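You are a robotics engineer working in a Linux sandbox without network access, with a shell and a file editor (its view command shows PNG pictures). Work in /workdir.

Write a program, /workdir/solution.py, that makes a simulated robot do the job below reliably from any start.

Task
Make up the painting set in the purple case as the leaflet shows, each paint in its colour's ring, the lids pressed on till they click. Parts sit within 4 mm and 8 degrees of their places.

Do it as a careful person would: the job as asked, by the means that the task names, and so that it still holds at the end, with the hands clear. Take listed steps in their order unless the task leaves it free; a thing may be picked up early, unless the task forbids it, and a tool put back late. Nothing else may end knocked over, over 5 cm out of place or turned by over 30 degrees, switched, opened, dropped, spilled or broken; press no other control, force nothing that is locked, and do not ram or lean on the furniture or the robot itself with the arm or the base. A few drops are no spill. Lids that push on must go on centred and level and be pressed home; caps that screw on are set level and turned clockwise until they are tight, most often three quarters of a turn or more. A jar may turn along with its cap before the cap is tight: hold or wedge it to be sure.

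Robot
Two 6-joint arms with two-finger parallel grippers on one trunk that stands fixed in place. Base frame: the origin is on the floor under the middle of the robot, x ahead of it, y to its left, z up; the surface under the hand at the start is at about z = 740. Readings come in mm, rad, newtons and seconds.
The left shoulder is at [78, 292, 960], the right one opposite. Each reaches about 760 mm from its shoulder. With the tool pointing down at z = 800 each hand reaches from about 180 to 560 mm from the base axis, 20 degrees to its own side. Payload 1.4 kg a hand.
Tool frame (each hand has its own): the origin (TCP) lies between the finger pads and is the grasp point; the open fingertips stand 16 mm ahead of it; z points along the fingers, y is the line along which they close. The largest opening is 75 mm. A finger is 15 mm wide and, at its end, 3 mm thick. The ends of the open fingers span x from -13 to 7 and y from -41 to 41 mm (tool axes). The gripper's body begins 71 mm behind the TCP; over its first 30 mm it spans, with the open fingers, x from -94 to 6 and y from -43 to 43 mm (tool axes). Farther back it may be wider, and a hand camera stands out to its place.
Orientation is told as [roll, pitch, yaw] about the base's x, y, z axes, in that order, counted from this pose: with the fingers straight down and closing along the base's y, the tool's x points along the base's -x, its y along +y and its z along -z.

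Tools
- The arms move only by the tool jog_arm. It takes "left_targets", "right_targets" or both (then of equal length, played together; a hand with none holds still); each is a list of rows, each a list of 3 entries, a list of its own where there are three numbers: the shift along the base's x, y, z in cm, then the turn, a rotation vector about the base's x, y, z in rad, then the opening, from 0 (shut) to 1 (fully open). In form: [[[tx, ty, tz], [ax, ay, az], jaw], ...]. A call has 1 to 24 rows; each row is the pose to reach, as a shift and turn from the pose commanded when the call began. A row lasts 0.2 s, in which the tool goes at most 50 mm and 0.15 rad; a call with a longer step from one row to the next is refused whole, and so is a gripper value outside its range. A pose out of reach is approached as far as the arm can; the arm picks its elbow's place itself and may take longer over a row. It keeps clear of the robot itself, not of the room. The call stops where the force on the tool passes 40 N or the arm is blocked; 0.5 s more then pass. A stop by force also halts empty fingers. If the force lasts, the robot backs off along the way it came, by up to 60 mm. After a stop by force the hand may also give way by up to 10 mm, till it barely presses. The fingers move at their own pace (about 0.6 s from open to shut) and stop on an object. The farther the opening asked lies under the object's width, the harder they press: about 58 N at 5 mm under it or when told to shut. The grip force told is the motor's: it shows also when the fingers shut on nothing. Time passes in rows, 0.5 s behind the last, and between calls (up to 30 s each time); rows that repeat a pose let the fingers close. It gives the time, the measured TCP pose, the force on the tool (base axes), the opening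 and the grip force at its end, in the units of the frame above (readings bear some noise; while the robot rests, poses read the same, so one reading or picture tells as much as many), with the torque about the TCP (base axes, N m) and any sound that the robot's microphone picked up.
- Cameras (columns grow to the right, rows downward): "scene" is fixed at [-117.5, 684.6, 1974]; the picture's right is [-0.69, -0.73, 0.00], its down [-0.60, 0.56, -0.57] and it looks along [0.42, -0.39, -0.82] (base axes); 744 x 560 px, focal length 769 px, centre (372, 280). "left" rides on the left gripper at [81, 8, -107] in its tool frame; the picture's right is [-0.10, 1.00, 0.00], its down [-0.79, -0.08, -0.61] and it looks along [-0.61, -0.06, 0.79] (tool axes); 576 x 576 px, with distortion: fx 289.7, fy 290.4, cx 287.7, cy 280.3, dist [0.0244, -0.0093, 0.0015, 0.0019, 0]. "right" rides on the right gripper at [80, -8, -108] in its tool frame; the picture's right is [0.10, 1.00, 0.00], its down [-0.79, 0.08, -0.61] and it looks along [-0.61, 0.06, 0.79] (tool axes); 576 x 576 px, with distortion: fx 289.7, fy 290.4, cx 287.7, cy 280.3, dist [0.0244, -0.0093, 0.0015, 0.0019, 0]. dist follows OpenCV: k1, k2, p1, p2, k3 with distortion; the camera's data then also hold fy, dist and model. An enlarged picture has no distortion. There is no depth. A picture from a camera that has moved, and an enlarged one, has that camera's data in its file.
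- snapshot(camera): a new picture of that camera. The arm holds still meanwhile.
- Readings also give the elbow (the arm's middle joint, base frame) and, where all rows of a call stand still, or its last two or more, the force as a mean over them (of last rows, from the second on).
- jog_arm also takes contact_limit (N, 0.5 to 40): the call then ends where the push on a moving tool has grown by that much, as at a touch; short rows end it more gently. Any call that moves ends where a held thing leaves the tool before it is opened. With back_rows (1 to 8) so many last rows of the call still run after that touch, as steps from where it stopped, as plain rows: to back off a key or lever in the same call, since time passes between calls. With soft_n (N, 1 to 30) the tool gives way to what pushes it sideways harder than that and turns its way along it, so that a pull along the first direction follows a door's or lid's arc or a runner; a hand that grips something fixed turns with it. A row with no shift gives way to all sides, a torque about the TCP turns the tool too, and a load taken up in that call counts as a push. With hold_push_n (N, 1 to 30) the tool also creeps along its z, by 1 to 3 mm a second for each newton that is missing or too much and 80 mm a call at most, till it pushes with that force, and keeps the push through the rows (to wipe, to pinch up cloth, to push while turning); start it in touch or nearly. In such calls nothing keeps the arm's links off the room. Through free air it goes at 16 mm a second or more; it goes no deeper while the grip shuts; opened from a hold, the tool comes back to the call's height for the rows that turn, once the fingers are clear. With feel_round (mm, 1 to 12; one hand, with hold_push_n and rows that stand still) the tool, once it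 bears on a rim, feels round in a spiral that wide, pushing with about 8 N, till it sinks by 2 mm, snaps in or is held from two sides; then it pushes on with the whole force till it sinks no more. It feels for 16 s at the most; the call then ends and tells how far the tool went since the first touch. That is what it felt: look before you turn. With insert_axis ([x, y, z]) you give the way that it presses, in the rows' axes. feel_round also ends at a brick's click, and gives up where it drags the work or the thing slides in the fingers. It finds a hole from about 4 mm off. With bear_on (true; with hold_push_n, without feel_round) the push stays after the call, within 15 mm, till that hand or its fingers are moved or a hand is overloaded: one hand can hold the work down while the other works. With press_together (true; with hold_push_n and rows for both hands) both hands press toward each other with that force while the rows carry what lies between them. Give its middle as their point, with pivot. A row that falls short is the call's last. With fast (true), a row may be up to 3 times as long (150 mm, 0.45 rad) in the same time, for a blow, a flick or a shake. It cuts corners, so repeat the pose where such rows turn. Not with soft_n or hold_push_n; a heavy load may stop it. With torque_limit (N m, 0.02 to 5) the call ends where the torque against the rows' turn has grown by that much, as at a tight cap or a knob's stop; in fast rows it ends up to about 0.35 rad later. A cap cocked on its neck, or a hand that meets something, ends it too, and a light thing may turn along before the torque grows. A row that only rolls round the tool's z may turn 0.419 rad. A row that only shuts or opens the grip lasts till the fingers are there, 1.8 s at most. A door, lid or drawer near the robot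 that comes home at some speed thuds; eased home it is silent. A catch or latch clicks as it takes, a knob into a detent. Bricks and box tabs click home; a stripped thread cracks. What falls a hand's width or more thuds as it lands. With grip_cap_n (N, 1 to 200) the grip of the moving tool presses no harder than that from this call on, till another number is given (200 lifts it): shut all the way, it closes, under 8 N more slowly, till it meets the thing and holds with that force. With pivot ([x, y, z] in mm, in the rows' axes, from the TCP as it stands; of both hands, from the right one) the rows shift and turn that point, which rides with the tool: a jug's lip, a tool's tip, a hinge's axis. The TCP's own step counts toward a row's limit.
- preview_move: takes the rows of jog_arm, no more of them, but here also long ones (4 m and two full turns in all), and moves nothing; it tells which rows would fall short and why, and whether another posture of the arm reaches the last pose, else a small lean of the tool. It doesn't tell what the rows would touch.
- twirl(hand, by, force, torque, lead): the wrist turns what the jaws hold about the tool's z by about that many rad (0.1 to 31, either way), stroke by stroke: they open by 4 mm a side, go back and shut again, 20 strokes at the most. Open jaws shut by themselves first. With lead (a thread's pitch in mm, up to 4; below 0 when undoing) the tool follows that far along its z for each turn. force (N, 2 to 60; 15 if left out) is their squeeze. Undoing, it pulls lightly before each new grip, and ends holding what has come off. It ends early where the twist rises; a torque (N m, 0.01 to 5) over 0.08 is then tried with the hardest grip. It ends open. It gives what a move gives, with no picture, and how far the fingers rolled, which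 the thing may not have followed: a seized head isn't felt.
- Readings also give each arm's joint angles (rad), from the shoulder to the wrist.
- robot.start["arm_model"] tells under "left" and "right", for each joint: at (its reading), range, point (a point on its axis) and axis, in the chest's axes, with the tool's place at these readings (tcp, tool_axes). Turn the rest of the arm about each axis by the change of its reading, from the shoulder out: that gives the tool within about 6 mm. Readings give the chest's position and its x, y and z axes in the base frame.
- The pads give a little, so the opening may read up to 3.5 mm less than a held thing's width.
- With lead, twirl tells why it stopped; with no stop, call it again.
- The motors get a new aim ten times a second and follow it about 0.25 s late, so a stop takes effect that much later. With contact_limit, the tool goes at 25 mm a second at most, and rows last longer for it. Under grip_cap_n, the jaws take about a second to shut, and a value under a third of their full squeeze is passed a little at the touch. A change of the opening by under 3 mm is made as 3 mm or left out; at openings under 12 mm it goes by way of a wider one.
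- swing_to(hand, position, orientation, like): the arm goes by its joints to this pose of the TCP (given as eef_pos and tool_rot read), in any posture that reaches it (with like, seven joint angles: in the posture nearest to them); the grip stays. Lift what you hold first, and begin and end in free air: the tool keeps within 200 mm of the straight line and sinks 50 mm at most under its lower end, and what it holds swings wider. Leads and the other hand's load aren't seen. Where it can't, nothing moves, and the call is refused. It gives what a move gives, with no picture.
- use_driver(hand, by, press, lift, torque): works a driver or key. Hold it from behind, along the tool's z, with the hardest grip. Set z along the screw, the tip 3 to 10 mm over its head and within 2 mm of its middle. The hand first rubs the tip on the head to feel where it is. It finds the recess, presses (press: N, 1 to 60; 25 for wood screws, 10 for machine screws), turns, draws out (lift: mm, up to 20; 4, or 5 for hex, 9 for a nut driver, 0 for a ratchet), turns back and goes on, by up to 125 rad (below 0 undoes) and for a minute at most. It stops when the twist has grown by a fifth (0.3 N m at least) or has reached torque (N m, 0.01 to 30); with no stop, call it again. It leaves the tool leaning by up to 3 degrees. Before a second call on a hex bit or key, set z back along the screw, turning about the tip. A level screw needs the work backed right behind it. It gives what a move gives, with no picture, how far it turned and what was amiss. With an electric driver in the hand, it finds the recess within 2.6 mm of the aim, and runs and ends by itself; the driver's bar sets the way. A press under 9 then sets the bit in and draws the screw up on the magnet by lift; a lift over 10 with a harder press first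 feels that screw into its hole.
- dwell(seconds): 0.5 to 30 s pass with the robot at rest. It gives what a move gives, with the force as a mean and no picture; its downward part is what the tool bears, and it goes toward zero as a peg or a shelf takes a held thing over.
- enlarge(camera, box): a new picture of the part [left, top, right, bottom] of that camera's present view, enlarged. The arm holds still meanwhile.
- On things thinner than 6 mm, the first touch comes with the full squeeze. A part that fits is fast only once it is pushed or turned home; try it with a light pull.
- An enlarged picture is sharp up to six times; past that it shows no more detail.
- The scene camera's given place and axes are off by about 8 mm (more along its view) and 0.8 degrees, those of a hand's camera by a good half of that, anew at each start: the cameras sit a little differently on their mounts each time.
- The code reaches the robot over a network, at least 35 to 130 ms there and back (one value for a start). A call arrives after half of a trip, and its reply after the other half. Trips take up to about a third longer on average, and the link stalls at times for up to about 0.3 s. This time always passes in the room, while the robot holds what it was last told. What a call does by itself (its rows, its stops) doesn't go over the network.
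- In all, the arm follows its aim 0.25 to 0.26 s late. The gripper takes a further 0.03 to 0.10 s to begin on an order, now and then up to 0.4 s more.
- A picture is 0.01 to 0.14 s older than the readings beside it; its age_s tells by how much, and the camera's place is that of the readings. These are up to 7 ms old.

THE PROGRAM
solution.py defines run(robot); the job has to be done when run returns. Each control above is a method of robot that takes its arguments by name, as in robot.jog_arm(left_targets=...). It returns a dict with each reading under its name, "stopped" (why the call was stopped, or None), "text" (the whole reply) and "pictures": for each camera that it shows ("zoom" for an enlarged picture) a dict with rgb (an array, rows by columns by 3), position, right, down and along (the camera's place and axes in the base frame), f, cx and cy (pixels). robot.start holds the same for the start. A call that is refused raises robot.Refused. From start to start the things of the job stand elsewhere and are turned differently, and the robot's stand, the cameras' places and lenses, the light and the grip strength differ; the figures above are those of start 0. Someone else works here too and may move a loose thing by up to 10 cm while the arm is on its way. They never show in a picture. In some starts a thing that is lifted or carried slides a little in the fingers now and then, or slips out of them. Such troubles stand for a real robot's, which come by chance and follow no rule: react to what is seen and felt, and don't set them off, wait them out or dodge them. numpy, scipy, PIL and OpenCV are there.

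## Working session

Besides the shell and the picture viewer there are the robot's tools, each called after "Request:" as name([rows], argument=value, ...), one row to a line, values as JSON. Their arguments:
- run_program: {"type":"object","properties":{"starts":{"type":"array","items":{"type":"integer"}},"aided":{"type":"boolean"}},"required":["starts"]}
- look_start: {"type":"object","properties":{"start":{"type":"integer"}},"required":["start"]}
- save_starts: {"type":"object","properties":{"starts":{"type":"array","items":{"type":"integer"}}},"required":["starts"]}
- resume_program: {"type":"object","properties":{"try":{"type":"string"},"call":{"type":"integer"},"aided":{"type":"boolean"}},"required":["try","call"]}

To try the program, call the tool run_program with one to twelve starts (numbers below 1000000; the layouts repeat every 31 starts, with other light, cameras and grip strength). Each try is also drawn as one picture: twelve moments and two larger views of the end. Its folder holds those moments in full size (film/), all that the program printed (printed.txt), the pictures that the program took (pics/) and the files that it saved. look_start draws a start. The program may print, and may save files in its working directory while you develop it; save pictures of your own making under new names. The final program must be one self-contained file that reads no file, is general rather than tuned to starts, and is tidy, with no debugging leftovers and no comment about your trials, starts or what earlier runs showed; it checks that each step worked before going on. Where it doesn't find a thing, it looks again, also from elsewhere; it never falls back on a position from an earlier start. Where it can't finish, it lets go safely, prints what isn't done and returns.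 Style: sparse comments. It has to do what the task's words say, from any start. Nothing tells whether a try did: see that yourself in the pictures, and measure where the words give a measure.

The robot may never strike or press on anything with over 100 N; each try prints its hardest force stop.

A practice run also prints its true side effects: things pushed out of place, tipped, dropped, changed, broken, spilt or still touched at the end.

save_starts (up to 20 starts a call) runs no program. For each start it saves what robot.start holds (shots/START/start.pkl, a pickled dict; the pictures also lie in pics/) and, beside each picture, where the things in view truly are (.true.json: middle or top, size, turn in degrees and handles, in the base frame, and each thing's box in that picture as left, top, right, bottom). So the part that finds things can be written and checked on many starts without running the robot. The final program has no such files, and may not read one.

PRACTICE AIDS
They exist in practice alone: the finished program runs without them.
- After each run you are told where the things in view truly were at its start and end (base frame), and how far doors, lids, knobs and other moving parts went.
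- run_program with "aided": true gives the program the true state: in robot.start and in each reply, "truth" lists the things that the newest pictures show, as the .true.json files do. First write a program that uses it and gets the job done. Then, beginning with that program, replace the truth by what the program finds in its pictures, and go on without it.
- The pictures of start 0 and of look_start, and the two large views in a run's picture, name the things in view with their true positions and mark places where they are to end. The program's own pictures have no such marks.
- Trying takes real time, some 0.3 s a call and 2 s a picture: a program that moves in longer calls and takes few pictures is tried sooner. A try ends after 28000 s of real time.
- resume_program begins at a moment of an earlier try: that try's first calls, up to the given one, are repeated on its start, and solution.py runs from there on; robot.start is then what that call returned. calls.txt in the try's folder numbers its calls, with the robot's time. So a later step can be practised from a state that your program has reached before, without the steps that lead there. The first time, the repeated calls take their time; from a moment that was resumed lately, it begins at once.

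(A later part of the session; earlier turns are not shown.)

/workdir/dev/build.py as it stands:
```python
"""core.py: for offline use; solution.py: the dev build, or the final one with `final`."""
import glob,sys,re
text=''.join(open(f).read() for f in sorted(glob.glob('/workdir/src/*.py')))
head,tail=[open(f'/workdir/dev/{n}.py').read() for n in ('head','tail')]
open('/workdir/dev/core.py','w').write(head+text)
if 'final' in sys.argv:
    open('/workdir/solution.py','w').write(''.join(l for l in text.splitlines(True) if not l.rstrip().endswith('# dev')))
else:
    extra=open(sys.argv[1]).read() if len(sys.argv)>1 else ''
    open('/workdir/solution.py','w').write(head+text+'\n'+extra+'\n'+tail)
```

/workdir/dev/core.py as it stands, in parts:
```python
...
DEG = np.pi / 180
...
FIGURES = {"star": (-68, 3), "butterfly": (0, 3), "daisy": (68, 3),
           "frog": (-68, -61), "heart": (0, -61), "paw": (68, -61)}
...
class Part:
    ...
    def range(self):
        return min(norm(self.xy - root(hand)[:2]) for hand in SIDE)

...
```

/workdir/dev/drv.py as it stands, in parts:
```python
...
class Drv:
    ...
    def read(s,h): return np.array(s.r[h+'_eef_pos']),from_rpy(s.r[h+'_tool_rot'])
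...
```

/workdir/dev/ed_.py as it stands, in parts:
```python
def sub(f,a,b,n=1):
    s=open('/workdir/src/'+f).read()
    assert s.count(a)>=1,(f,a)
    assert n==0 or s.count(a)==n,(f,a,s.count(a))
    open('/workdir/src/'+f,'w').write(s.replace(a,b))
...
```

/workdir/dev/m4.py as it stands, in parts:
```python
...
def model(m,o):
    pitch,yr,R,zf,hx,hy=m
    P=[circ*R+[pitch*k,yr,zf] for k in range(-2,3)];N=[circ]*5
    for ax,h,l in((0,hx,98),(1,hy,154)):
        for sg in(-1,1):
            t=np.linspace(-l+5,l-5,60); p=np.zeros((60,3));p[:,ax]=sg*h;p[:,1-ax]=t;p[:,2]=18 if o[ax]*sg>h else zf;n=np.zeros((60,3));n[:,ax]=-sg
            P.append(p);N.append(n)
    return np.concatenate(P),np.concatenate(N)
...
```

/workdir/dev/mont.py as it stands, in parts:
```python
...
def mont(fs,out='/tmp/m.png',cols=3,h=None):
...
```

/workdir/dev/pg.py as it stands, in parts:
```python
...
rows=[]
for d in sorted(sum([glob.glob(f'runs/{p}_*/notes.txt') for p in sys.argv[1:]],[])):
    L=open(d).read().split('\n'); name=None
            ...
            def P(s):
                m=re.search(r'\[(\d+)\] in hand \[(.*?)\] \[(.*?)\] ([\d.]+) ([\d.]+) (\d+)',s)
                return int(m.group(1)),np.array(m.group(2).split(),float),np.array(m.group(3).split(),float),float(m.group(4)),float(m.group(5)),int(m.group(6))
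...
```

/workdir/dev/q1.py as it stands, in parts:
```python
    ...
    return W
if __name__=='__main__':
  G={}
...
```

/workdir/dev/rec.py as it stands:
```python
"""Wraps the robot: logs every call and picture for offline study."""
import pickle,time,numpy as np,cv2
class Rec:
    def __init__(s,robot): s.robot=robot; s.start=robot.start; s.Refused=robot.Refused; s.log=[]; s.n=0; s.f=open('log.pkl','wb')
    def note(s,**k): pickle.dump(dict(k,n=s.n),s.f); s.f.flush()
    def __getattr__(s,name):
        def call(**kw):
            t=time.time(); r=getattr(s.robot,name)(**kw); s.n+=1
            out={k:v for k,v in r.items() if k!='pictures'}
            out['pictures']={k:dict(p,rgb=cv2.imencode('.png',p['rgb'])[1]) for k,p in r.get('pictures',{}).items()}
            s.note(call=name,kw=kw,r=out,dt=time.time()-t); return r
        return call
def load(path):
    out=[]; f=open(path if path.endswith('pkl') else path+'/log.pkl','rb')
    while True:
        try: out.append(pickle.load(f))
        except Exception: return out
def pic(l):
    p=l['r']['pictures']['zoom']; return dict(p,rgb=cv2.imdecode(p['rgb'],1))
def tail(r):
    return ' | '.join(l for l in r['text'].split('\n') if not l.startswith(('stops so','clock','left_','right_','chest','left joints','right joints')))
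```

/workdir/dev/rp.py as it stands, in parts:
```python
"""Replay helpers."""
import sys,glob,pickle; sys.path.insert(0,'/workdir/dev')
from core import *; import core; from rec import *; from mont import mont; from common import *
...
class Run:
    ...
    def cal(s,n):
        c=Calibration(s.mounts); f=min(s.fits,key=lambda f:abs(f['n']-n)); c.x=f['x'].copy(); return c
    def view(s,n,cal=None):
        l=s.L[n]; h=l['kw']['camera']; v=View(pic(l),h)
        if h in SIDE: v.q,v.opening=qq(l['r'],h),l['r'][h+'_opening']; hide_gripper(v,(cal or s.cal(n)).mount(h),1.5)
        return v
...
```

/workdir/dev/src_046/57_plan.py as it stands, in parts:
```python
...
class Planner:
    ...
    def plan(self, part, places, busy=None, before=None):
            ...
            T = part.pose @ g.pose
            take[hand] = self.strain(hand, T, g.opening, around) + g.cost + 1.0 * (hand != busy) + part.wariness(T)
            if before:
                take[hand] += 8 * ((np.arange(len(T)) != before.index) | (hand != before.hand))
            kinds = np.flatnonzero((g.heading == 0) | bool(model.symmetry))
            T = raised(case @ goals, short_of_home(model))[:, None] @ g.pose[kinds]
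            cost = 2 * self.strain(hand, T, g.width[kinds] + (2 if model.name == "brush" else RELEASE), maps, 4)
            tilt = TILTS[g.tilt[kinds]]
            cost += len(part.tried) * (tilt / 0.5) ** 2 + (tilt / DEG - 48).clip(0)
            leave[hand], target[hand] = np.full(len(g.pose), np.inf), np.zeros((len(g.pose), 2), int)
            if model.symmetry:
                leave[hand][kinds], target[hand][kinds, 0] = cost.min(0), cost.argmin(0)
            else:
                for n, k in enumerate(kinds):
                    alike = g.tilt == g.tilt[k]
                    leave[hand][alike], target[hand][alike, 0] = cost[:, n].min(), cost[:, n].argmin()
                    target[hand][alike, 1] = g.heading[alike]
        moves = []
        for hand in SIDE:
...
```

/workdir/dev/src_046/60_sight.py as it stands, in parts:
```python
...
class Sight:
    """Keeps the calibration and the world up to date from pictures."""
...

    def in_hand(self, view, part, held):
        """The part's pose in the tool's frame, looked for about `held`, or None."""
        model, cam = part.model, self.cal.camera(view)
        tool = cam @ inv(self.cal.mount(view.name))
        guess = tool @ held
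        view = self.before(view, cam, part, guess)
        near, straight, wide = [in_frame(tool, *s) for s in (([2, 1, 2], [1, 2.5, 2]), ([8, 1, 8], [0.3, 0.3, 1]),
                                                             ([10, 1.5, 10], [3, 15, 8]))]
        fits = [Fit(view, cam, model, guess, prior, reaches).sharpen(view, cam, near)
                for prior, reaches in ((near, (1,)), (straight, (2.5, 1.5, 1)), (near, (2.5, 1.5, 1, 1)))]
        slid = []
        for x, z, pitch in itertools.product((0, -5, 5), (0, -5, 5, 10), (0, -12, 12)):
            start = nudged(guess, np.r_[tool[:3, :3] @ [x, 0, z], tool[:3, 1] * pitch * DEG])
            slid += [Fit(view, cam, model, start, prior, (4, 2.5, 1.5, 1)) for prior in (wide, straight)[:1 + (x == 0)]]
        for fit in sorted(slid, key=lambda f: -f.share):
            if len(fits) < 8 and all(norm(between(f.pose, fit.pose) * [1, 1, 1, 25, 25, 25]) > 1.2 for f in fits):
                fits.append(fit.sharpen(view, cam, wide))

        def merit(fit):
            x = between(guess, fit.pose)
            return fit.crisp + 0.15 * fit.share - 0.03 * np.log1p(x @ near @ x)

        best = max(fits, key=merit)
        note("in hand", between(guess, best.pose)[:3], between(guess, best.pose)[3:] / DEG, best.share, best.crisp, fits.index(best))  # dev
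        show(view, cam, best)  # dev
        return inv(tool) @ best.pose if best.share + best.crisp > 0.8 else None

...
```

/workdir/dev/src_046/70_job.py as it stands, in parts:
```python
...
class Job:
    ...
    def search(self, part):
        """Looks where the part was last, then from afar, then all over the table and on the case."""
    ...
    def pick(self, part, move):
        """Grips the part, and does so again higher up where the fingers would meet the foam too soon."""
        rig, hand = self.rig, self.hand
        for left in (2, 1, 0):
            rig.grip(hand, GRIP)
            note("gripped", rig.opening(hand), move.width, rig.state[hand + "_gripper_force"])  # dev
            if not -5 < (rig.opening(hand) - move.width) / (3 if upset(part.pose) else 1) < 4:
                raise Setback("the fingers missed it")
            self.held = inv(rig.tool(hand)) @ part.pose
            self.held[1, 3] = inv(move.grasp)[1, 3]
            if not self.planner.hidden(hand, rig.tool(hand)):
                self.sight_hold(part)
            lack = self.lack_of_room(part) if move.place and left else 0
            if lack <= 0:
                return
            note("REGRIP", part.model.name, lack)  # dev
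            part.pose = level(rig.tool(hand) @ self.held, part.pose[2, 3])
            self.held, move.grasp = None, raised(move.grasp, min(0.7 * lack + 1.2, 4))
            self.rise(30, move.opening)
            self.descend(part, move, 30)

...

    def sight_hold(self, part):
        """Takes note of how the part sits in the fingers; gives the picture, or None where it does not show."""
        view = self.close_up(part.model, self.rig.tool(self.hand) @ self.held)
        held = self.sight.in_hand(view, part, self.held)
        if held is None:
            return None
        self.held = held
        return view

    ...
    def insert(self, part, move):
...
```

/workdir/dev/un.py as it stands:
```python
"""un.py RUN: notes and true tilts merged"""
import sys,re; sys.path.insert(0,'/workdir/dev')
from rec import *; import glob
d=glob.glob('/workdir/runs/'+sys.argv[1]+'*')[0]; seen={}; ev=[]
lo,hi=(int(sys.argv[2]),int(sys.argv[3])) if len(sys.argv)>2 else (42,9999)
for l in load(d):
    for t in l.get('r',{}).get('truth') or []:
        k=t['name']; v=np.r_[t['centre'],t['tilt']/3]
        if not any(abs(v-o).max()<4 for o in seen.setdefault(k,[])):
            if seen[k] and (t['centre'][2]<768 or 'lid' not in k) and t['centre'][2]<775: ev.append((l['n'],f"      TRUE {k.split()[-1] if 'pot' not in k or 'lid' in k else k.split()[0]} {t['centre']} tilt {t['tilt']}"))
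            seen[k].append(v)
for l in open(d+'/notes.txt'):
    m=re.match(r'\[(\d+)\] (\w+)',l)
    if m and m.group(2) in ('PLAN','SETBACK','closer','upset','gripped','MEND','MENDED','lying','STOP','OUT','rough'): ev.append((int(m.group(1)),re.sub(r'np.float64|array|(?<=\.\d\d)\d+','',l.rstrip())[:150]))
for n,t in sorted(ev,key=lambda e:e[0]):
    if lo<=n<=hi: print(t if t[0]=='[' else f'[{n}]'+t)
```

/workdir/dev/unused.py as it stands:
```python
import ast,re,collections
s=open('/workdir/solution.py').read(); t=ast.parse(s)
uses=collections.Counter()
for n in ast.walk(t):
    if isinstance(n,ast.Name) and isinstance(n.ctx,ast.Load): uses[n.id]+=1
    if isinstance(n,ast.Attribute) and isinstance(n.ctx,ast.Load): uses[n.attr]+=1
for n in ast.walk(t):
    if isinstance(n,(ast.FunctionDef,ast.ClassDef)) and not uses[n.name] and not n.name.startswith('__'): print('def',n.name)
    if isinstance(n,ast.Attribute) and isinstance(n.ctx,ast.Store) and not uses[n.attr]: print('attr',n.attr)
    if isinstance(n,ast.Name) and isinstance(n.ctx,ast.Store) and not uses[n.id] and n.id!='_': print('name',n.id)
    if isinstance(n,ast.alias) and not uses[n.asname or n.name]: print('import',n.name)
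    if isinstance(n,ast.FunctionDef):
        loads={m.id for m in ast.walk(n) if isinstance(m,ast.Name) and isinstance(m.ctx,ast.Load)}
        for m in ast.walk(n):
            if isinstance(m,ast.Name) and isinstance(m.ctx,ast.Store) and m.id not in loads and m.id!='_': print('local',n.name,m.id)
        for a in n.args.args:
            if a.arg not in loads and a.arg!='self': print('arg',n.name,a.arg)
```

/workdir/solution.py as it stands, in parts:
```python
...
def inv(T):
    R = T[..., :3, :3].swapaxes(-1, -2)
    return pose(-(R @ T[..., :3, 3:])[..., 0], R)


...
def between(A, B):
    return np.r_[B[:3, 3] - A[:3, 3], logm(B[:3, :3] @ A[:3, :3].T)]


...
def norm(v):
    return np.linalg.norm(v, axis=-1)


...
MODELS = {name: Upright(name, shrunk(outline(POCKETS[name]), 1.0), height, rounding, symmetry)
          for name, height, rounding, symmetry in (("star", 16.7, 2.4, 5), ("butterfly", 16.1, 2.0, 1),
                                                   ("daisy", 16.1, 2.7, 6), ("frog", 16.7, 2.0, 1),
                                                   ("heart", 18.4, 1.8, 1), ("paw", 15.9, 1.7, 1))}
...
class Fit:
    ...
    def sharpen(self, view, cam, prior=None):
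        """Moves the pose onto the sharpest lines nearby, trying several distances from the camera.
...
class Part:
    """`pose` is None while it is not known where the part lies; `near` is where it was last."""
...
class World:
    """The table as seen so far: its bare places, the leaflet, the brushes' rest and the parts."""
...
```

```bash
cd /workdir/dev && python3 - <<'E'
from ed_ import sub
sub('60_sight.py','''    def in_hand(self, view, part, held):
        """The part's pose in the tool's frame, looked for about `held`, or None."""''','''    def in_hand(self, view, part, held, play):
        """The part's pose in the tool's frame, looked for within `play` mm of `held`, or None."""''')
sub('60_sight.py','''        for fit in sorted(slid, key=lambda f: -f.share):
            if len(fits) < 8 and all(norm(between(f.pose, fit.pose) * [1, 1, 1, 25, 25, 25]) > 1.2 for f in fits):
                fits.append(fit.sharpen(view, cam, wide))

        def merit(fit):
            x = between(guess, fit.pose)
            return fit.crisp + 0.15 * fit.share - 0.03 * np.log1p(x @ near @ x)

        best''','''
        def strays(fit):
            return float(norm(between(guess, fit.pose) * [1, 1, 1, 40, 40, 40]) > play)

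        def merit(fit):
            x = between(guess, fit.pose)
            return fit.crisp + 0.15 * fit.share - 0.03 * np.log1p(x @ near @ x) - strays(fit)

        for fit in sorted(slid, key=lambda f: strays(f) - f.share):
            if len(fits) < 8 and all(norm(between(f.pose, fit.pose) * [1, 1, 1, 25, 25, 25]) > 1.2 for f in fits):
                fits.append(fit.sharpen(view, cam, wide))
        best''')
sub('60_sight.py','''return inv(tool) @ best.pose if best.share + best.crisp > 0.8 else None''','''return inv(tool) @ best.pose if best.share + best.crisp > 0.8 and not strays(best) else None''')
sub('70_job.py','''                self.sight_hold(part)
            lack''','''                self.sight_hold(part, 5.5)
            lack''')
sub('70_job.py','def sight_hold(self, part):','def sight_hold(self, part, play=np.inf):')
sub('70_job.py','self.sight.in_hand(view, part, self.held)','self.sight.in_hand(view, part, self.held, play)')
E
cd /workdir && python3 dev/build.py && cp dev/final_047.py solution.py && cat > dev/pg2.py <<'E'
"""post-grip in-hand fits replayed with and without the limit"""
import sys,re; sys.path.insert(0,'/workdir/dev')
from rp import *
from multiprocessing import Pool
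class Stub: pass
def one(d):
    LAST=[]; core.note=lambda *a:LAST.append(a)
    R=Run(d.split('/')[-1]); L=open(d+'/notes.txt').read().split('\n'); out=[]
    for i,l in enumerate(L):
        if ' gripped ' in l and 'in hand' in L[i+1]:
            m=re.search(r'\[(\d+)\] in hand \[(.*?)\] \[(.*?)\]',L[i+1]); n=int(m.group(1))
            a,b=[np.array(g.split(),float) for g in m.groups()[1:]]
            if np.hypot(norm(a),0.7*norm(b))<3.5: continue
            f=[f for f in R.fits if f['n']==n][0]; cal=R.cal(n); v=R.view(n,cal); rig=Stub(); rig.cal=cal; S=Sight(rig,World(cal))
            core._IMS.clear(); new=S.in_hand(v,Part(MODELS[f['name']]),f['held'],5.5); x=LAST[-1]
            im=core._IMS[-1]; cv2.putText(im,f"{d[-12:]}:{n}",(3,232),0,.45,(255,255,0))
            out.append((f"{d[-12:]}:{n} {f['name']} old {a} {b} new {x[1]} {x[2]} {x[3]:.2f} {x[4]:.2f} {new is not None}",im,norm(a-x[1])+0.7*norm(b-x[2])))
    return out
if __name__=='__main__':
    ds=sorted(sum([glob.glob(f'/workdir/runs/{p}_*') for p in sys.argv[1:]],[]))
    res=sum(Pool(4).map(one,ds),[]); ch=[r for r in res if r[2]>1.5]
    print(len(res),'replayed',len(ch),'changed')
    for r in ch: print(r[0])
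    mont([r[1] for r in ch],cols=6,h=None)
E
time python3 dev/pg2.py 044 046 048
```

```text
19 replayed 15 changed
044_start155:221 blue old [-0.7 -0.4 11.3] [-0.1  0.6 -0. ] new [-0.4 -0.6  2. ] [-0.   0.5  0. ] 0.86 0.70 True
044_start155:226 blue old [1.2 0.7 6.6] [-0.1  0.2  0. ] new [ 1.3  0.1 -0.1] [-0.3  1.  -0. ] 0.33 0.33 False
044_start160:130 butterfly old [-0.6  0.1  7.6] [ 0.2  9.5 -2.2] new [2.3 0.1 0.7] [ 1.3 -0.5 -1.9] 0.63 0.55 True
044_start183:109 heart old [-0.8 -0.4  1. ] [-0.3  7.1 -0.4] new [ 0.2  0.7 -0.2] [0.6 5.6 0. ] 0.95 0.66 True
046_start253:129 butterfly old [-1.7 -0.   6.2] [ 0.1 10.  -3.3] new [-1.1 -1.1  0.6] [-0.3 -0.8  0.1] 0.74 0.57 True
046_start253:134 butterfly old [-0.1 -0.   6.2] [ 0.2  9.2 -1.7] new [-1.1 -0.8  0.4] [ 0.3  0.1 -0.5] 0.52 0.48 True
046_start256:138 frog old [-1.7  3.   1.6] [-2.1 -1.1 -0.3] new [-1.4  1.2  0.8] [-2.  -1.1 -0.5] 0.86 0.57 True
046_start275:237 lid old [-11.7  -5.5   5.9] [-0.3 -5.8 -0.2] new [-0.9 -1.2  4.7] [ 1.1 -3.3  0. ] 0.58 0.48 True
048_start310:201 blue old [-12.3  -6.5   3.2] [ 1.3 -0.1  0. ] new [ 0.5 -0.5  0.7] [-0.   0.3 -0. ] 0.89 0.62 True
048_start315:125 butterfly old [0.6 0.2 4.5] [ 0.1  8.4 -2. ] new [ 0.5 -0.   0.9] [-1.3 -2.6  1.3] 0.65 0.61 True
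048_start315:130 butterfly old [0.2 0.  6.2] [ 0.   9.2 -1.9] new [-0.1  0.2 -0.1] [ 0.2 -2.2  0.2] 0.78 0.57 True
048_start315:153 butterfly old [-4.3 -2.5  6.7] [-0.2 10.5 -5.5] new [ 0.2  0.6 -0.2] [-0.4 -0.3 -0.2] 0.74 0.56 True
048_start315:174 butterfly old [-6.2 -0.8  4.9] [ 0.2  9.1 -1.9] new [0.  0.2 0.5] [-0.5 -2.2  0.8] 0.68 0.60 True
048_start315:181 butterfly old [-0.4  0.3  4.6] [ 0.1  9.4 -1.7] new [-0.4  0.1  0.3] [-3.1 -1.5  2.4] 0.44 0.56 True
048_start315:279 butterfly old [0.1 0.6 0.5] [ 3.6  3.6 -7.5] new [-0.3  0.9  1.6] [ 0.6  4.1 -1.4] 0.70 0.72 True
real	0m11.857s
user	0m16.910s
sys	0m2.253s
```

View /tmp/m.png

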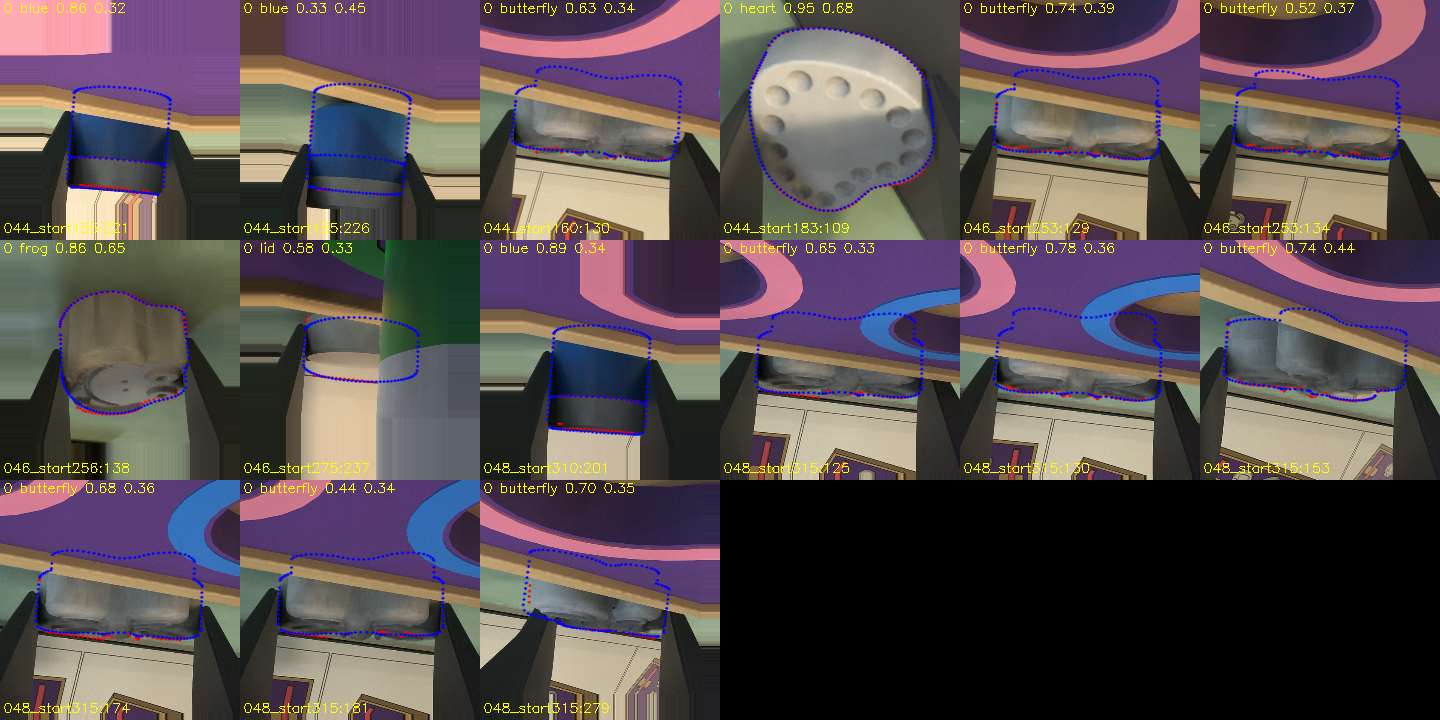

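```bash
cd /workdir && cp -r src dev/src_048b; python3 - <<'E'
import cv2, numpy as np, glob, json
fs=sorted(glob.glob('runs/047_start320/pics/*_zoom.png'))
ims=[]
for f in fs:
    n=int(f.split('/')[-1][:3]); j=json.load(open(f[:-3]+'json'))
    if 42<n<112 and j['f']>330:
        im=cv2.resize(cv2.imread(f),(200,200)); cv2.putText(im,str(n),(3,18),0,.6,(0,255,255),2); ims.append(im)
print(len(ims)); ims=ims[:32]; ims+=[np.zeros_like(ims[0])]*(-len(ims)%8)
cv2.imwrite('/tmp/m.png', np.vstack([np.hstack(ims[i:i+8]) for i in range(0,len(ims),8)]))
E
awk -F'[][]' '$2>=41 && $2<=90' runs/048_start320/notes.txt | grep -E "PLAN star|EDGE star|REGRIP|in hand" | cut -c1-120
```

```text
24
[44] PLAN star [683.8 603.1] left 63.00 drag 5.87
[53] PLAN star [662.1 572.2] left 55.00 star 18.36
[56] PLAN star [661.7 572.3] left 55.00 star 18.17
[60] in hand [-0.3  0.4  2.2] [-0.1 -0.8  0.2] 0.79 0.46 2
[60] REGRIP star 0.20
[67] in hand [0.2 0.1 0.1] [-1.5  0.5  0.7] 0.71 0.44 0
[70] in hand [-0.   0.1 -0.1] [-0.1 -0.   0.1] 0.75 0.64 1
[72] EDGE star u [ 0.6 -0.8] end [ 3.4 -4.3 -0.2] [-0.8 -0.8 -0.4]
[74] in hand [ 0.2 -0.1  0.2] [-0.8 -0.4 -0.2] 0.73 0.68 2
[76] EDGE star u [ 0.6 -0.8] end [-1.9  3.4 -8. ] [-0.3  0.7  0.3]
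[85] in hand [-0.6 -0.3  0.3] [-0.1 -0.4 -0.2] 0.95 0.65 0
[88] in hand [ 0.1 -0.  -0.1] [ 0.   0.1 -0. ] 0.89 0.72 2
```

View /tmp/m.png

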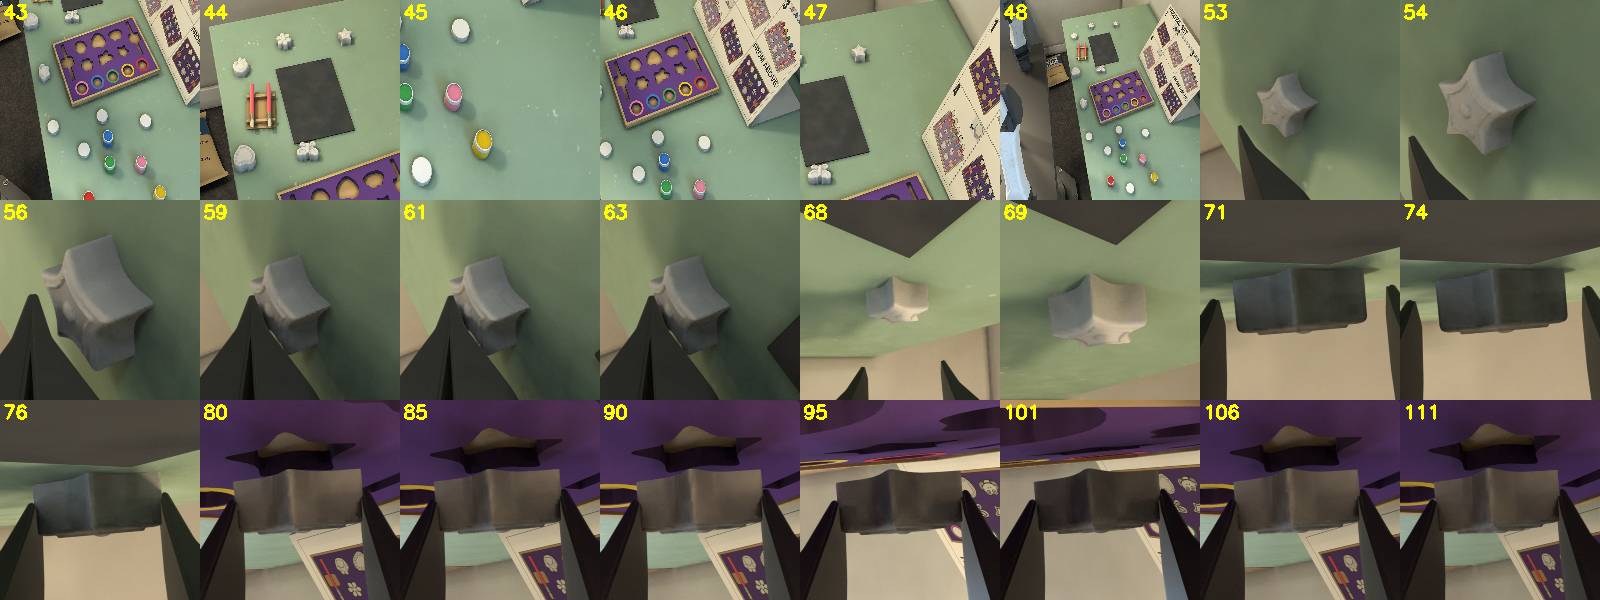

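```bash
cd /workdir && python3 - <<'E'
import re,glob,collections
S=collections.defaultdict(list)
for d in sorted(sum([glob.glob(f'runs/{p}_*/notes.txt') for p in ('036','037','038','039','040','041','044','046','048')],[])):
    k=0;key=None
    for l in list(open(d))+['[0] PLAN end [0] left 0 x']:
        m=re.search(r'PLAN (\w+) \[.*?\] (\w+) ([\d.]+) (\w+)',l)
        if m:
            if k: S[key].append(k)
            k=0; n=m.group(1); t=round(float(m.group(3)))
            key=('lid' if n=='lid' else 'brush' if n=='brush' else 'pot' if n in('red','blue','green','pink','yellow') else 'fig', 0 if t<35 else t)
        k+=' EDGE ' in l
for key in sorted(S):
    if key[0]!='brush': v=S[key]; print(key,len(v),'first %.2f'%(v.count(1)/len(v)),'mean %.2f'%(sum(v)/len(v)),'six',v.count(6))
E
```

```text
('fig', 0) 383 first 1.00 mean 1.00 six 0
('fig', 40) 29 first 1.00 mean 1.00 six 0
('fig', 45) 26 first 0.96 mean 1.04 six 0
('fig', 49) 6 first 1.00 mean 1.00 six 0
('fig', 52) 6 first 0.50 mean 3.00 six 1
('fig', 55) 1 first 0.00 mean 2.00 six 0
('lid', 0) 319 first 0.89 mean 1.33 six 12
('lid', 36) 1 first 1.00 mean 1.00 six 0
('lid', 40) 34 first 0.97 mean 1.15 six 1
('lid', 45) 20 first 1.00 mean 1.00 six 0
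('lid', 49) 1 first 1.00 mean 1.00 six 0
('lid', 52) 3 first 1.00 mean 1.00 six 0
('lid', 55) 2 first 1.00 mean 1.00 six 0
('pot', 0) 292 first 0.99 mean 1.02 six 0
('pot', 36) 4 first 0.25 mean 4.75 six 3
('pot', 40) 36 first 1.00 mean 1.00 six 0
('pot', 45) 25 first 1.00 mean 1.00 six 0
('pot', 49) 13 first 1.00 mean 1.00 six 0
('pot', 52) 1 first 1.00 mean 1.00 six 0
('pot', 55) 5 first 1.00 mean 1.00 six 0
```

```bash
cd /workdir/dev && python3 - <<'E'
from ed_ import sub
sub('57_plan.py','''            cost += len(part.tried) * (tilt / 0.5) ** 2 + (tilt / DEG - 48).clip(0)
''','''            cost += len(part.tried) * (tilt / 0.5) ** 2
            cost += (tilt / DEG - 48).clip(0) * (2.5 if model.name in FIGURES else 1)
''')
E
cd /workdir && python3 dev/build.py && cp -r src dev/src_049 && grep -lE "PLAN (star|butterfly|daisy|frog|heart|paw) .* (52|55)\.00 (star|butterfly|daisy|frog|heart|paw)" runs/0{36,37,38,39,40,41,44,46}_*/notes.txt 2>/dev/null | sed -E 's/.*start([0-9]+).*/\1/' | awk '{print $1, $1%31}'
```

```text
62 0
72 10
78 16
103 10
140 16
155 0
155 0
248 0
258 10
```

Request:
run_program(starts=[315,320,310,346,357,372], aided=true)

```text
start 315: the program ran to its end; ended at 857 s after 428 calls; force stops 0; side effects: none; picture: runs/049_start315/film.png
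truly, at the start (base frame, mm): painting set case middle [519.0, 25.0, 749.0], turned -90.0 degrees; chunky plaster star middle [697.0, 148.0, 749.0], turned 8.0 degrees; chunky plaster butterfly middle [720.0, -3.0, 749.0], turned -83.0 degrees; chunky plaster daisy middle [724.0, 348.0, 749.0], turned 131.0 degrees; chunky plaster frog middle [458.0, 440.0, 752.0], turned -9.0 degrees; chunky plaster heart middle [574.0, 537.0, 749.0], turned -57.0 degrees; chunky plaster paw middle [386.0, 490.0, 749.0], turned 159.0 degrees; red paint pot middle [796.0, -340.0, 755.0], turned 179.0 degrees; yellow paint pot middle [385.0, -300.0, 755.0], turned 122.0 degrees; green paint pot middle [688.0, -151.0, 755.0], turned 40.0 degrees; blue paint pot middle [374.0, -74.0, 755.0], turned 49.0 degrees; pink paint pot middle [507.0, -361.0, 755.0], turned -142.0 degrees; chunky paint brush middle [363.0, 284.0, 757.0], turned -180.0 degrees; chunky paint brush middle [407.0, 284.0, 757.0], turned -180.0 degrees; paint pot lid middle [709.0, -257.0, 746.0], turned -147.0 degrees; paint pot lid middle [360.0, -10.0, 746.0], turned 99.0 degrees
truly, at the end (base frame, mm): painting set case middle [517.0, 24.0, 749.0], turned -91.0 degrees; chunky plaster star middle [522.0, 93.0, 757.0], turned -18.0 degrees; chunky plaster butterfly middle [520.0, 25.0, 757.0], turned -91.0 degrees; chunky plaster daisy middle [519.0, -45.0, 757.0], turned 90.0 degrees; chunky plaster frog middle [458.0, 93.0, 757.0], turned -93.0 degrees; chunky plaster heart middle [455.0, 22.0, 757.0], turned -91.0 degrees; chunky plaster paw middle [455.0, -44.0, 757.0], turned -91.0 degrees; red paint pot middle [586.0, 134.0, 763.0], turned -42.0 degrees; yellow paint pot middle [585.0, 78.0, 763.0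], turned 101.0 degrees; green paint pot middle [585.0, 24.0, 763.0], turned 42.0 degrees; blue paint pot middle [584.0, -33.0, 763.0], turned 19.0 degrees; pink paint pot middle [583.0, -89.0, 763.0], turned -147.0 degrees; chunky paint brush middle [490.0, 152.0, 753.0], turned 89.0 degrees; chunky paint brush middle [487.0, -105.0, 753.0], turned -91.0 degrees; paint pot lid middle [585.0, 24.0, 775.0], turned -148.0 degrees; paint pot lid middle [585.0, 78.0, 775.0], turned 88.0 degrees
daisy: the fingers missed it
[88] SETBACK daisy the fingers missed it
The set is made up.
[428] clock 856.80

start 320: the program ran to its end; ended at 709 s after 359 calls; force stops 0; side effects: none; picture: runs/049_start320/film.png
truly, at the start (base frame, mm): painting set case middle [557.0, 108.0, 749.0], turned -174.0 degrees; chunky plaster star middle [680.0, 600.0, 749.0], turned -80.0 degrees; chunky plaster butterfly middle [487.0, 287.0, 749.0], turned 155.0 degrees; chunky plaster daisy middle [501.0, 628.0, 749.0], turned 35.0 degrees; chunky plaster frog middle [341.0, 112.0, 749.0], turned -99.0 degrees; chunky plaster heart middle [328.0, 306.0, 749.0], turned -163.0 degrees; chunky plaster paw middle [366.0, 570.0, 749.0], turned -18.0 degrees; red paint pot middle [394.0, -254.0, 755.0], turned -148.0 degrees; yellow paint pot middle [590.0, -290.0, 755.0], turned -51.0 degrees; green paint pot middle [476.0, -190.0, 755.0], turned -155.0 degrees; blue paint pot middle [490.0, -128.0, 755.0], turned 24.0 degrees; pink paint pot middle [565.0, -212.0, 755.0], turned -13.0 degrees; chunky paint brush middle [374.0, 436.0, 757.0], turned 170.0 degrees; chunky paint brush middle [417.0, 428.0, 757.0], turned 170.0 degrees; paint pot lid middle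 [336.0, -52.0, 746.0], turned 89.0 degrees; paint pot lid middle [474.0, -296.0, 746.0], turned 64.0 degrees
truly, at the end (base frame, mm): painting set case middle [553.0, 107.0, 749.0], turned -175.0 degrees; chunky plaster star middle [619.0, 109.0, 757.0], turned 114.0 degrees; chunky plaster butterfly middle [555.0, 105.0, 757.0], turned -175.0 degrees; chunky plaster daisy middle [485.0, 97.0, 757.0], turned -54.0 degrees; chunky plaster frog middle [616.0, 173.0, 757.0], turned -174.0 degrees; chunky plaster heart middle [545.0, 169.0, 757.0], turned -174.0 degrees; chunky plaster paw middle [480.0, 159.0, 757.0], turned -174.0 degrees; red paint pot middle [671.0, 50.0, 763.0], turned -173.0 degrees; yellow paint pot middle [615.0, 45.0, 763.0], turned -26.0 degrees; green paint pot middle [559.0, 40.0, 763.0], turned -147.0 degrees; blue paint pot middle [504.0, 35.0, 763.0], turned 60.0 degrees; pink paint pot middle [447.0, 29.0, 763.0], turned 5.0 degrees; chunky paint brush middle [423.0, 123.0, 753.0], turned 6.0 degrees; chunky paint brush middle [678.0, 147.0, 753.0], turned 6.0 degrees; paint pot lid middle [671.0, 50.0, 775.0], turned 116.0 degrees; paint pot lid middle [447.0, 29.0, 775.0], turned -40.0 degrees
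The set is made up.
[359] clock 708.80

start 310: the program ran to its end; ended at 732 s after 364 calls; force stops 0; side effects: none; picture: runs/049_start310/film.png
truly, at the start (base frame, mm): painting set case middle [519.0, 75.0, 749.0], turned -90.0 degrees; chunky plaster star middle [751.0, 430.0, 749.0], turned -16.0 degrees; chunky plaster butterfly middle [330.0, -10.0, 749.0], turned 98.0 degrees; chunky plaster daisy middle [692.0, 288.0, 749.0], turned 69.0 degrees; chunky plaster frog middle [669.0, 529.0, 749.0], turned -77.0 degrees; chunky plaster heart middle [681.0, 101.0, 749.0], turned -42.0 degrees; chunky plaster paw middle [469.0, 499.0, 752.0], turned 176.0 degrees; red paint pot middle [381.0, -142.0, 755.0], turned 10.0 degrees; yellow paint pot middle [419.0, -233.0, 755.0], turned 163.0 degrees; green paint pot middle [623.0, -226.0, 755.0], turned -80.0 degrees; blue paint pot middle [711.0, 18.0, 755.0], turned 70.0 degrees; pink paint pot middle [689.0, -152.0, 755.0], turned -175.0 degrees; chunky paint brush middle [356.0, 398.0, 757.0], turned -174.0 degrees; chunky paint brush middle [400.0, 403.0, 757.0], turned -174.0 degrees; paint pot lid middle [373.0, 76.0, 746.0], turned -158.0 degrees; paint pot lid middle [365.0, -302.0, 746.0], turned -96.0 degrees
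truly, at the end (base frame, mm): painting set case middle [517.0, 75.0, 749.0], turned -90.0 degrees; chunky plaster star middle [518.0, 140.0, 757.0], turned 126.0 degrees; chunky plaster butterfly middle [519.0, 76.0, 757.0], turned -90.0 degrees; chunky plaster daisy middle [520.0, 6.0, 757.0], turned -29.0 degrees; chunky plaster frog middle [458.0, 142.0, 757.0], turned -90.0 degrees; chunky plaster heart middle [455.0, 72.0, 757.0], turned -90.0 degrees; chunky plaster paw middle [456.0, 6.0, 757.0], turned -89.0 degrees; red paint pot middle [585.0, 186.0, 763.0], turned -39.0 degrees; yellow paint pot middle [585.0, 130.0, 763.0], turned 145.0 degrees; green paint pot middle [584.0, 75.0, 763.0], turned -39.0 degrees; blue paint pot middle [585.0, 19.0, 763.0], turned 33.0 degrees; pink paint pot middle [585.0, -37.0, 763.0], turned 153.0 degrees; chunky paint brush middle [488.0, -54.0, 753.0], turned -90.0 degrees; chunky paint brush middle [489.0, 202.0, 753.0], turned -90.0 degrees; paint pot lid middle [585.0, 130.0, 775.0], turned -157.0 degrees; paint pot lid middle [584.0, 75.0, 775.0], turned -6.0 degrees
The set is made up.
[364] clock 732.40

start 346: the program ran to its end; ended at 786 s after 386 calls; force stops 0; side effects: none; picture: runs/049_start346/film.png
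truly, at the start (base frame, mm): painting set case middle [519.0, 25.0, 749.0], turned -90.0 degrees; chunky plaster star middle [697.0, 148.0, 749.0], turned 8.0 degrees; chunky plaster butterfly middle [720.0, -3.0, 749.0], turned -83.0 degrees; chunky plaster daisy middle [724.0, 348.0, 749.0], turned 131.0 degrees; chunky plaster frog middle [458.0, 440.0, 752.0], turned -9.0 degrees; chunky plaster heart middle [574.0, 538.0, 749.0], turned -57.0 degrees; chunky plaster paw middle [386.0, 490.0, 749.0], turned 159.0 degrees; red paint pot middle [796.0, -339.0, 755.0], turned 179.0 degrees; yellow paint pot middle [385.0, -300.0, 755.0], turned 122.0 degrees; green paint pot middle [688.0, -151.0, 755.0], turned 40.0 degrees; blue paint pot middle [374.0, -74.0, 755.0], turned 49.0 degrees; pink paint pot middle [507.0, -361.0, 755.0], turned -142.0 degrees; chunky paint brush middle [363.0, 284.0, 757.0], turned -180.0 degrees; chunky paint brush middle [407.0, 284.0, 757.0], turned -180.0 degrees; paint pot lid middle [709.0, -257.0, 746.0], turned -147.0 degrees; paint pot lid middle [360.0, -10.0, 746.0], turned 99.0 degrees
truly, at the end (base frame, mm): painting set case middle [518.0, 25.0, 749.0], turned -90.0 degrees; chunky plaster star middle [523.0, 94.0, 757.0], turned -18.0 degrees; chunky plaster butterfly middle [521.0, 26.0, 757.0], turned -90.0 degrees; chunky plaster daisy middle [521.0, -44.0, 757.0], turned 90.0 degrees; chunky plaster frog middle [459.0, 93.0, 757.0], turned -94.0 degrees; chunky plaster heart middle [457.0, 23.0, 757.0], turned -91.0 degrees; chunky plaster paw middle [458.0, -44.0, 757.0], turned -90.0 degrees; red paint pot middle [586.0, 136.0, 763.0], turned -34.0 degrees; yellow paint pot middle [587.0, 80.0, 763.0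], turned 82.0 degrees; green paint pot middle [586.0, 25.0, 763.0], turned 42.0 degrees; blue paint pot middle [587.0, -32.0, 763.0], turned 19.0 degrees; pink paint pot middle [585.0, -87.0, 763.0], turned -150.0 degrees; chunky paint brush middle [490.0, 152.0, 753.0], turned -90.0 degrees; chunky paint brush middle [490.0, -104.0, 753.0], turned -90.0 degrees; paint pot lid middle [586.0, 25.0, 775.0], turned -138.0 degrees; paint pot lid middle [587.0, 80.0, 775.0], turned 88.0 degrees
daisy: it is not where it was
[74] SETBACK daisy it is not where it was
The set is made up.
[386] clock 785.60

start 357: the program ran to its end; ended at 727 s after 354 calls; force stops 0; side effects: none; picture: runs/049_start357/film.png
truly, at the start (base frame, mm): painting set case middle [506.0, -19.0, 749.0], turned -88.0 degrees; chunky plaster star middle [493.0, 223.0, 752.0], turned -159.0 degrees; chunky plaster butterfly middle [672.0, -58.0, 749.0], turned 108.0 degrees; chunky plaster daisy middle [538.0, 390.0, 752.0], turned 102.0 degrees; chunky plaster frog middle [353.0, 91.0, 749.0], turned -60.0 degrees; chunky plaster heart middle [481.0, 299.0, 752.0], turned 18.0 degrees; chunky plaster paw middle [761.0, 247.0, 749.0], turned -40.0 degrees; red paint pot middle [573.0, -350.0, 755.0], turned 111.0 degrees; yellow paint pot middle [353.0, -380.0, 755.0], turned 88.0 degrees; green paint pot middle [683.0, -246.0, 755.0], turned 170.0 degrees; blue paint pot middle [619.0, -449.0, 755.0], turned -101.0 degrees; pink paint pot middle [469.0, -275.0, 755.0], turned 104.0 degrees; chunky paint brush middle [345.0, 285.0, 757.0], turned -171.0 degrees; chunky paint brush middle [388.0, 292.0, 757.0], turned -171.0 degrees; paint pot lid middle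 [684.0, -180.0, 746.0], turned -6.0 degrees; paint pot lid middle [486.0, -415.0, 746.0], turned -79.0 degrees
truly, at the end (base frame, mm): painting set case middle [503.0, -19.0, 749.0], turned -88.0 degrees; chunky plaster star middle [505.0, 47.0, 757.0], turned -161.0 degrees; chunky plaster butterfly middle [505.0, -17.0, 757.0], turned -87.0 degrees; chunky plaster daisy middle [509.0, -88.0, 757.0], turned -28.0 degrees; chunky plaster frog middle [443.0, 47.0, 757.0], turned -88.0 degrees; chunky plaster heart middle [441.0, -22.0, 757.0], turned -88.0 degrees; chunky plaster paw middle [444.0, -90.0, 757.0], turned -88.0 degrees; red paint pot middle [568.0, 94.0, 763.0], turned 153.0 degrees; yellow paint pot middle [570.0, 39.0, 763.0], turned 65.0 degrees; green paint pot middle [571.0, -17.0, 763.0], turned 153.0 degrees; blue paint pot middle [573.0, -72.0, 763.0], turned -119.0 degrees; pink paint pot middle [575.0, -128.0, 763.0], turned 86.0 degrees; chunky paint brush middle [479.0, -149.0, 753.0], turned -88.0 degrees; chunky paint brush middle [470.0, 107.0, 753.0], turned 92.0 degrees; paint pot lid middle [570.0, 39.0, 775.0], turned -23.0 degrees; paint pot lid middle [575.0, -128.0, 775.0], turned -147.0 degrees
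The set is made up.
[354] clock 727.30

start 372: the program ran to its end; ended at 1010 s after 391 calls; force stops 0; side effects: none; picture: runs/049_start372/film.png
truly, at the start (base frame, mm): painting set case middle [519.0, 75.0, 749.0], turned -90.0 degrees; chunky plaster star middle [751.0, 430.0, 749.0], turned -16.0 degrees; chunky plaster butterfly middle [330.0, -10.0, 749.0], turned 98.0 degrees; chunky plaster daisy middle [692.0, 288.0, 749.0], turned 69.0 degrees; chunky plaster frog middle [670.0, 529.0, 749.0], turned -77.0 degrees; chunky plaster heart middle [681.0, 101.0, 749.0], turned -42.0 degrees; chunky plaster paw middle [469.0, 498.0, 752.0], turned 176.0 degrees; red paint pot middle [381.0, -142.0, 755.0], turned 10.0 degrees; yellow paint pot middle [419.0, -233.0, 755.0], turned 163.0 degrees; green paint pot middle [623.0, -226.0, 755.0], turned -80.0 degrees; blue paint pot middle [711.0, 17.0, 755.0], turned 70.0 degrees; pink paint pot middle [689.0, -153.0, 755.0], turned -175.0 degrees; chunky paint brush middle [356.0, 398.0, 757.0], turned -174.0 degrees; chunky paint brush middle [400.0, 403.0, 757.0], turned -174.0 degrees; paint pot lid middle [373.0, 76.0, 746.0], turned -158.0 degrees; paint pot lid middle [365.0, -302.0, 746.0], turned -96.0 degrees
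truly, at the end (base frame, mm): painting set case middle [517.0, 75.0, 749.0], turned -90.0 degrees; chunky plaster star middle [520.0, 145.0, 757.0], turned -19.0 degrees; chunky plaster butterfly middle [518.0, 75.0, 757.0], turned -91.0 degrees; chunky plaster daisy middle [519.0, 6.0, 757.0], turned -30.0 degrees; chunky plaster frog middle [458.0, 143.0, 757.0], turned -89.0 degrees; chunky plaster heart middle [455.0, 73.0, 757.0], turned -91.0 degrees; chunky plaster paw middle [455.0, 7.0, 757.0], turned -90.0 degrees; red paint pot middle [586.0, 186.0, 763.0], turned 21.0 degrees; yellow paint pot middle [586.0, 130.0, 763.0], turned 143.0 degrees; green paint pot middle [585.0, 75.0, 763.0], turned -39.0 degrees; blue paint pot middle [584.0, 19.0, 763.0], turned 125.0 degrees; pink paint pot middle [584.0, -37.0, 763.0], turned 152.0 degrees; chunky paint brush middle [488.0, -54.0, 753.0], turned -90.0 degrees; chunky paint brush middle [489.0, 203.0, 753.0], turned -90.0 degrees; paint pot lid middle [586.0, 130.0, 775.0], turned 142.0 degrees; paint pot lid middle [585.0, 75.0, 775.0], turned -106.0 degrees
The set is made up.
[391] clock 1009.50
```

```bash
cd /workdir && cp dev/final_047.py solution.py; awk -F'[][]' '$2>=74 && $2<=104' runs/049_start315/notes.txt | grep -E "PLAN|around|gripped|in hand|REGRIP|SETBACK|EDGE" | cut -c1-125; python3 dev/un.py 049_start315 60 110 | grep "TRUE daisy"; echo; awk 'NR>1{d=$2-t; if(d>14)print $1,d,$4} {t=$2}' runs/049_start372/calls.txt | tr '\n' ';'
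```

```text
[79] PLAN daisy [723.2 346.5] left 45.00 daisy 4.65
[85] PLAN daisy [724.8 345.6] left 45.00 daisy 3.68
[87] around [-0.3  1.3 -0.8] 1.33 [ 0.  -0.1  0.3] miss [-0.6  0.5 -0.9] [ 0.5 -0.2  1.4]
[88] gripped 34.40 39.78 20.80
[88] SETBACK daisy the fingers missed it
[92] PLAN daisy [730.5 344.2] left 45.00 daisy 9.49
[95] PLAN daisy [732.2 340.2] left 45.00 daisy 9.99
[97] around [1.  1.  1.3] 1.13 [ 0.  -0.2  0. ] miss [0.8 0.3 1.2] [ 0.3 -0.6  1.5]
[98] gripped 42.00 43.20 21.30
[99] in hand [-1.  0. -0.] [-0.3  0.2 -0.3] 0.94 0.63 3
[102] in hand [-0.2  0.3  0.1] [ 0.1 -0.  -0.1] 0.94 0.85 3
[104] EDGE daisy u [ 0.6 -0.8] end [ 1.9 -0.  -6. ] [0.2 0.2 0.3]
[88]      TRUE daisy [730.0, 346.0, 751.0] tilt 7
[98]      TRUE daisy [730.0, 342.0, 749.0] tilt 0
[104]      TRUE daisy [522.0, -44.0, 759.0] tilt 0

41 27.3 swing_to;44 27.3 jog_arm;46 26 jog_arm;48 24.2 jog_arm;53 26 jog_arm;55 27.2 jog_arm;58 20.3 jog_arm;61 20.3 jog_arm;66 34.6 jog_arm;68 22.5 jog_arm;70 22.7 jog_arm;
```

```bash
cd /workdir && awk -F'[][]' '$2>=40 && $2<=76' runs/049_start372/notes.txt | grep -E "scan|PLAN|closer" | sed -E 's/np.float64|array//g; s/(\.[0-9][0-9])[0-9]+/\1/g' | cut -c1-130 | tail -32
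```

```text
[40] scan scene lost ['star', 'butterfly', 'daisy', 'frog', 'heart', 'paw', 'green', 'blue', 'pink', 'lid', 'lid', 'lid', 'brush',
[40] scan scene lost ['star', 'daisy', 'frog', 'heart', 'paw', 'green', 'blue', 'pink', 'lid', 'lid', 'brush', 'brush']
[40] scan scene lost ['star', 'daisy', 'frog', 'heart', 'paw', 'green', 'blue', 'pink', 'lid', 'lid', 'brush']
[40] scan scene lost ['star', 'daisy', 'frog', 'heart', 'paw', 'blue', 'pink', 'lid', 'brush']
[40] scan scene lost ['star', 'daisy', 'frog', 'paw', 'blue', 'pink', 'lid', 'brush']
[40] scan scene lost ['star', 'daisy', 'blue', 'pink', 'lid', 'brush']
[40] scan scene lost ['star', 'daisy', 'blue', 'brush']
[40] scan scene lost ['star', 'brush']
[40] scan scene lost ['brush']
[43] scan left lost ['brush']
[45] scan left lost ['brush']
[47] scan left lost ['brush']
[52] scan right lost ['brush']
[54] scan right lost ['brush']
[57] closer paw [651.7  82.6 762.5] None 0
[57] scan right lost ['brush']
[60] closer lid [674.5 268.2 751.7] None 0
[60] scan right lost ['brush']
[65] scan left lost ['brush']
[67] scan left lost ['brush']
[69] scan left lost ['brush']
[72] scan left lost []
[72] PLAN star [751.5 427.2] left 63.00 drag 6.41
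[76] PLAN star [753.8 426.7] left 63.00 drag 6.41
```

```bash
cd /workdir && python3 dev/build.py final && cp solution.py dev/final_050.py && awk 'length>120' solution.py | wc -l; python3 dev/unused.py; grep -cE "note\(|show\(|# dev|truth|open\(|pickle" solution.py; diff dev/final_047.py solution.py
```

```text
0
0
1681c1681,1682
<             cost += len(part.tried) * (tilt / 0.5) ** 2 + (tilt / DEG - 48).clip(0)
---
>             cost += len(part.tried) * (tilt / 0.5) ** 2
>             cost += (tilt / DEG - 48).clip(0) * (2.5 if model.name in FIGURES else 1)
1989,1990c1990,1991
<     def in_hand(self, view, part, held):
<         """The part's pose in the tool's frame, looked for about `held`, or None."""
---
>     def in_hand(self, view, part, held, play):
>         """The part's pose in the tool's frame, looked for within `play` mm of `held`, or None."""
2003,2005c2004,2006
<         for fit in sorted(slid, key=lambda f: -f.share):
<             if len(fits) < 8 and all(norm(between(f.pose, fit.pose) * [1, 1, 1, 25, 25, 25]) > 1.2 for f in fits):
<                 fits.append(fit.sharpen(view, cam, wide))
---
> 
>         def strays(fit):
>             return float(norm(between(guess, fit.pose) * [1, 1, 1, 40, 40, 40]) > play)
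2009c2010
<             return fit.crisp + 0.15 * fit.share - 0.03 * np.log1p(x @ near @ x)
---
>             return fit.crisp + 0.15 * fit.share - 0.03 * np.log1p(x @ near @ x) - strays(fit)
2010a2012,2014
>         for fit in sorted(slid, key=lambda f: strays(f) - f.share):
>             if len(fits) < 8 and all(norm(between(f.pose, fit.pose) * [1, 1, 1, 25, 25, 25]) > 1.2 for f in fits):
>                 fits.append(fit.sharpen(view, cam, wide))
2012c2016
<         return inv(tool) @ best.pose if best.share + best.crisp > 0.8 else None
---
>         return inv(tool) @ best.pose if best.share + best.crisp > 0.8 and not strays(best) else None
2297c2301
<                 self.sight_hold(part)
---
>                 self.sight_hold(part, 5.5)
2312c2316
<     def sight_hold(self, part):
---
>     def sight_hold(self, part, play=np.inf):
2315c2319
<         held = self.sight.in_hand(view, part, self.held)
---
>         held = self.sight.in_hand(view, part, self.held, play)
```

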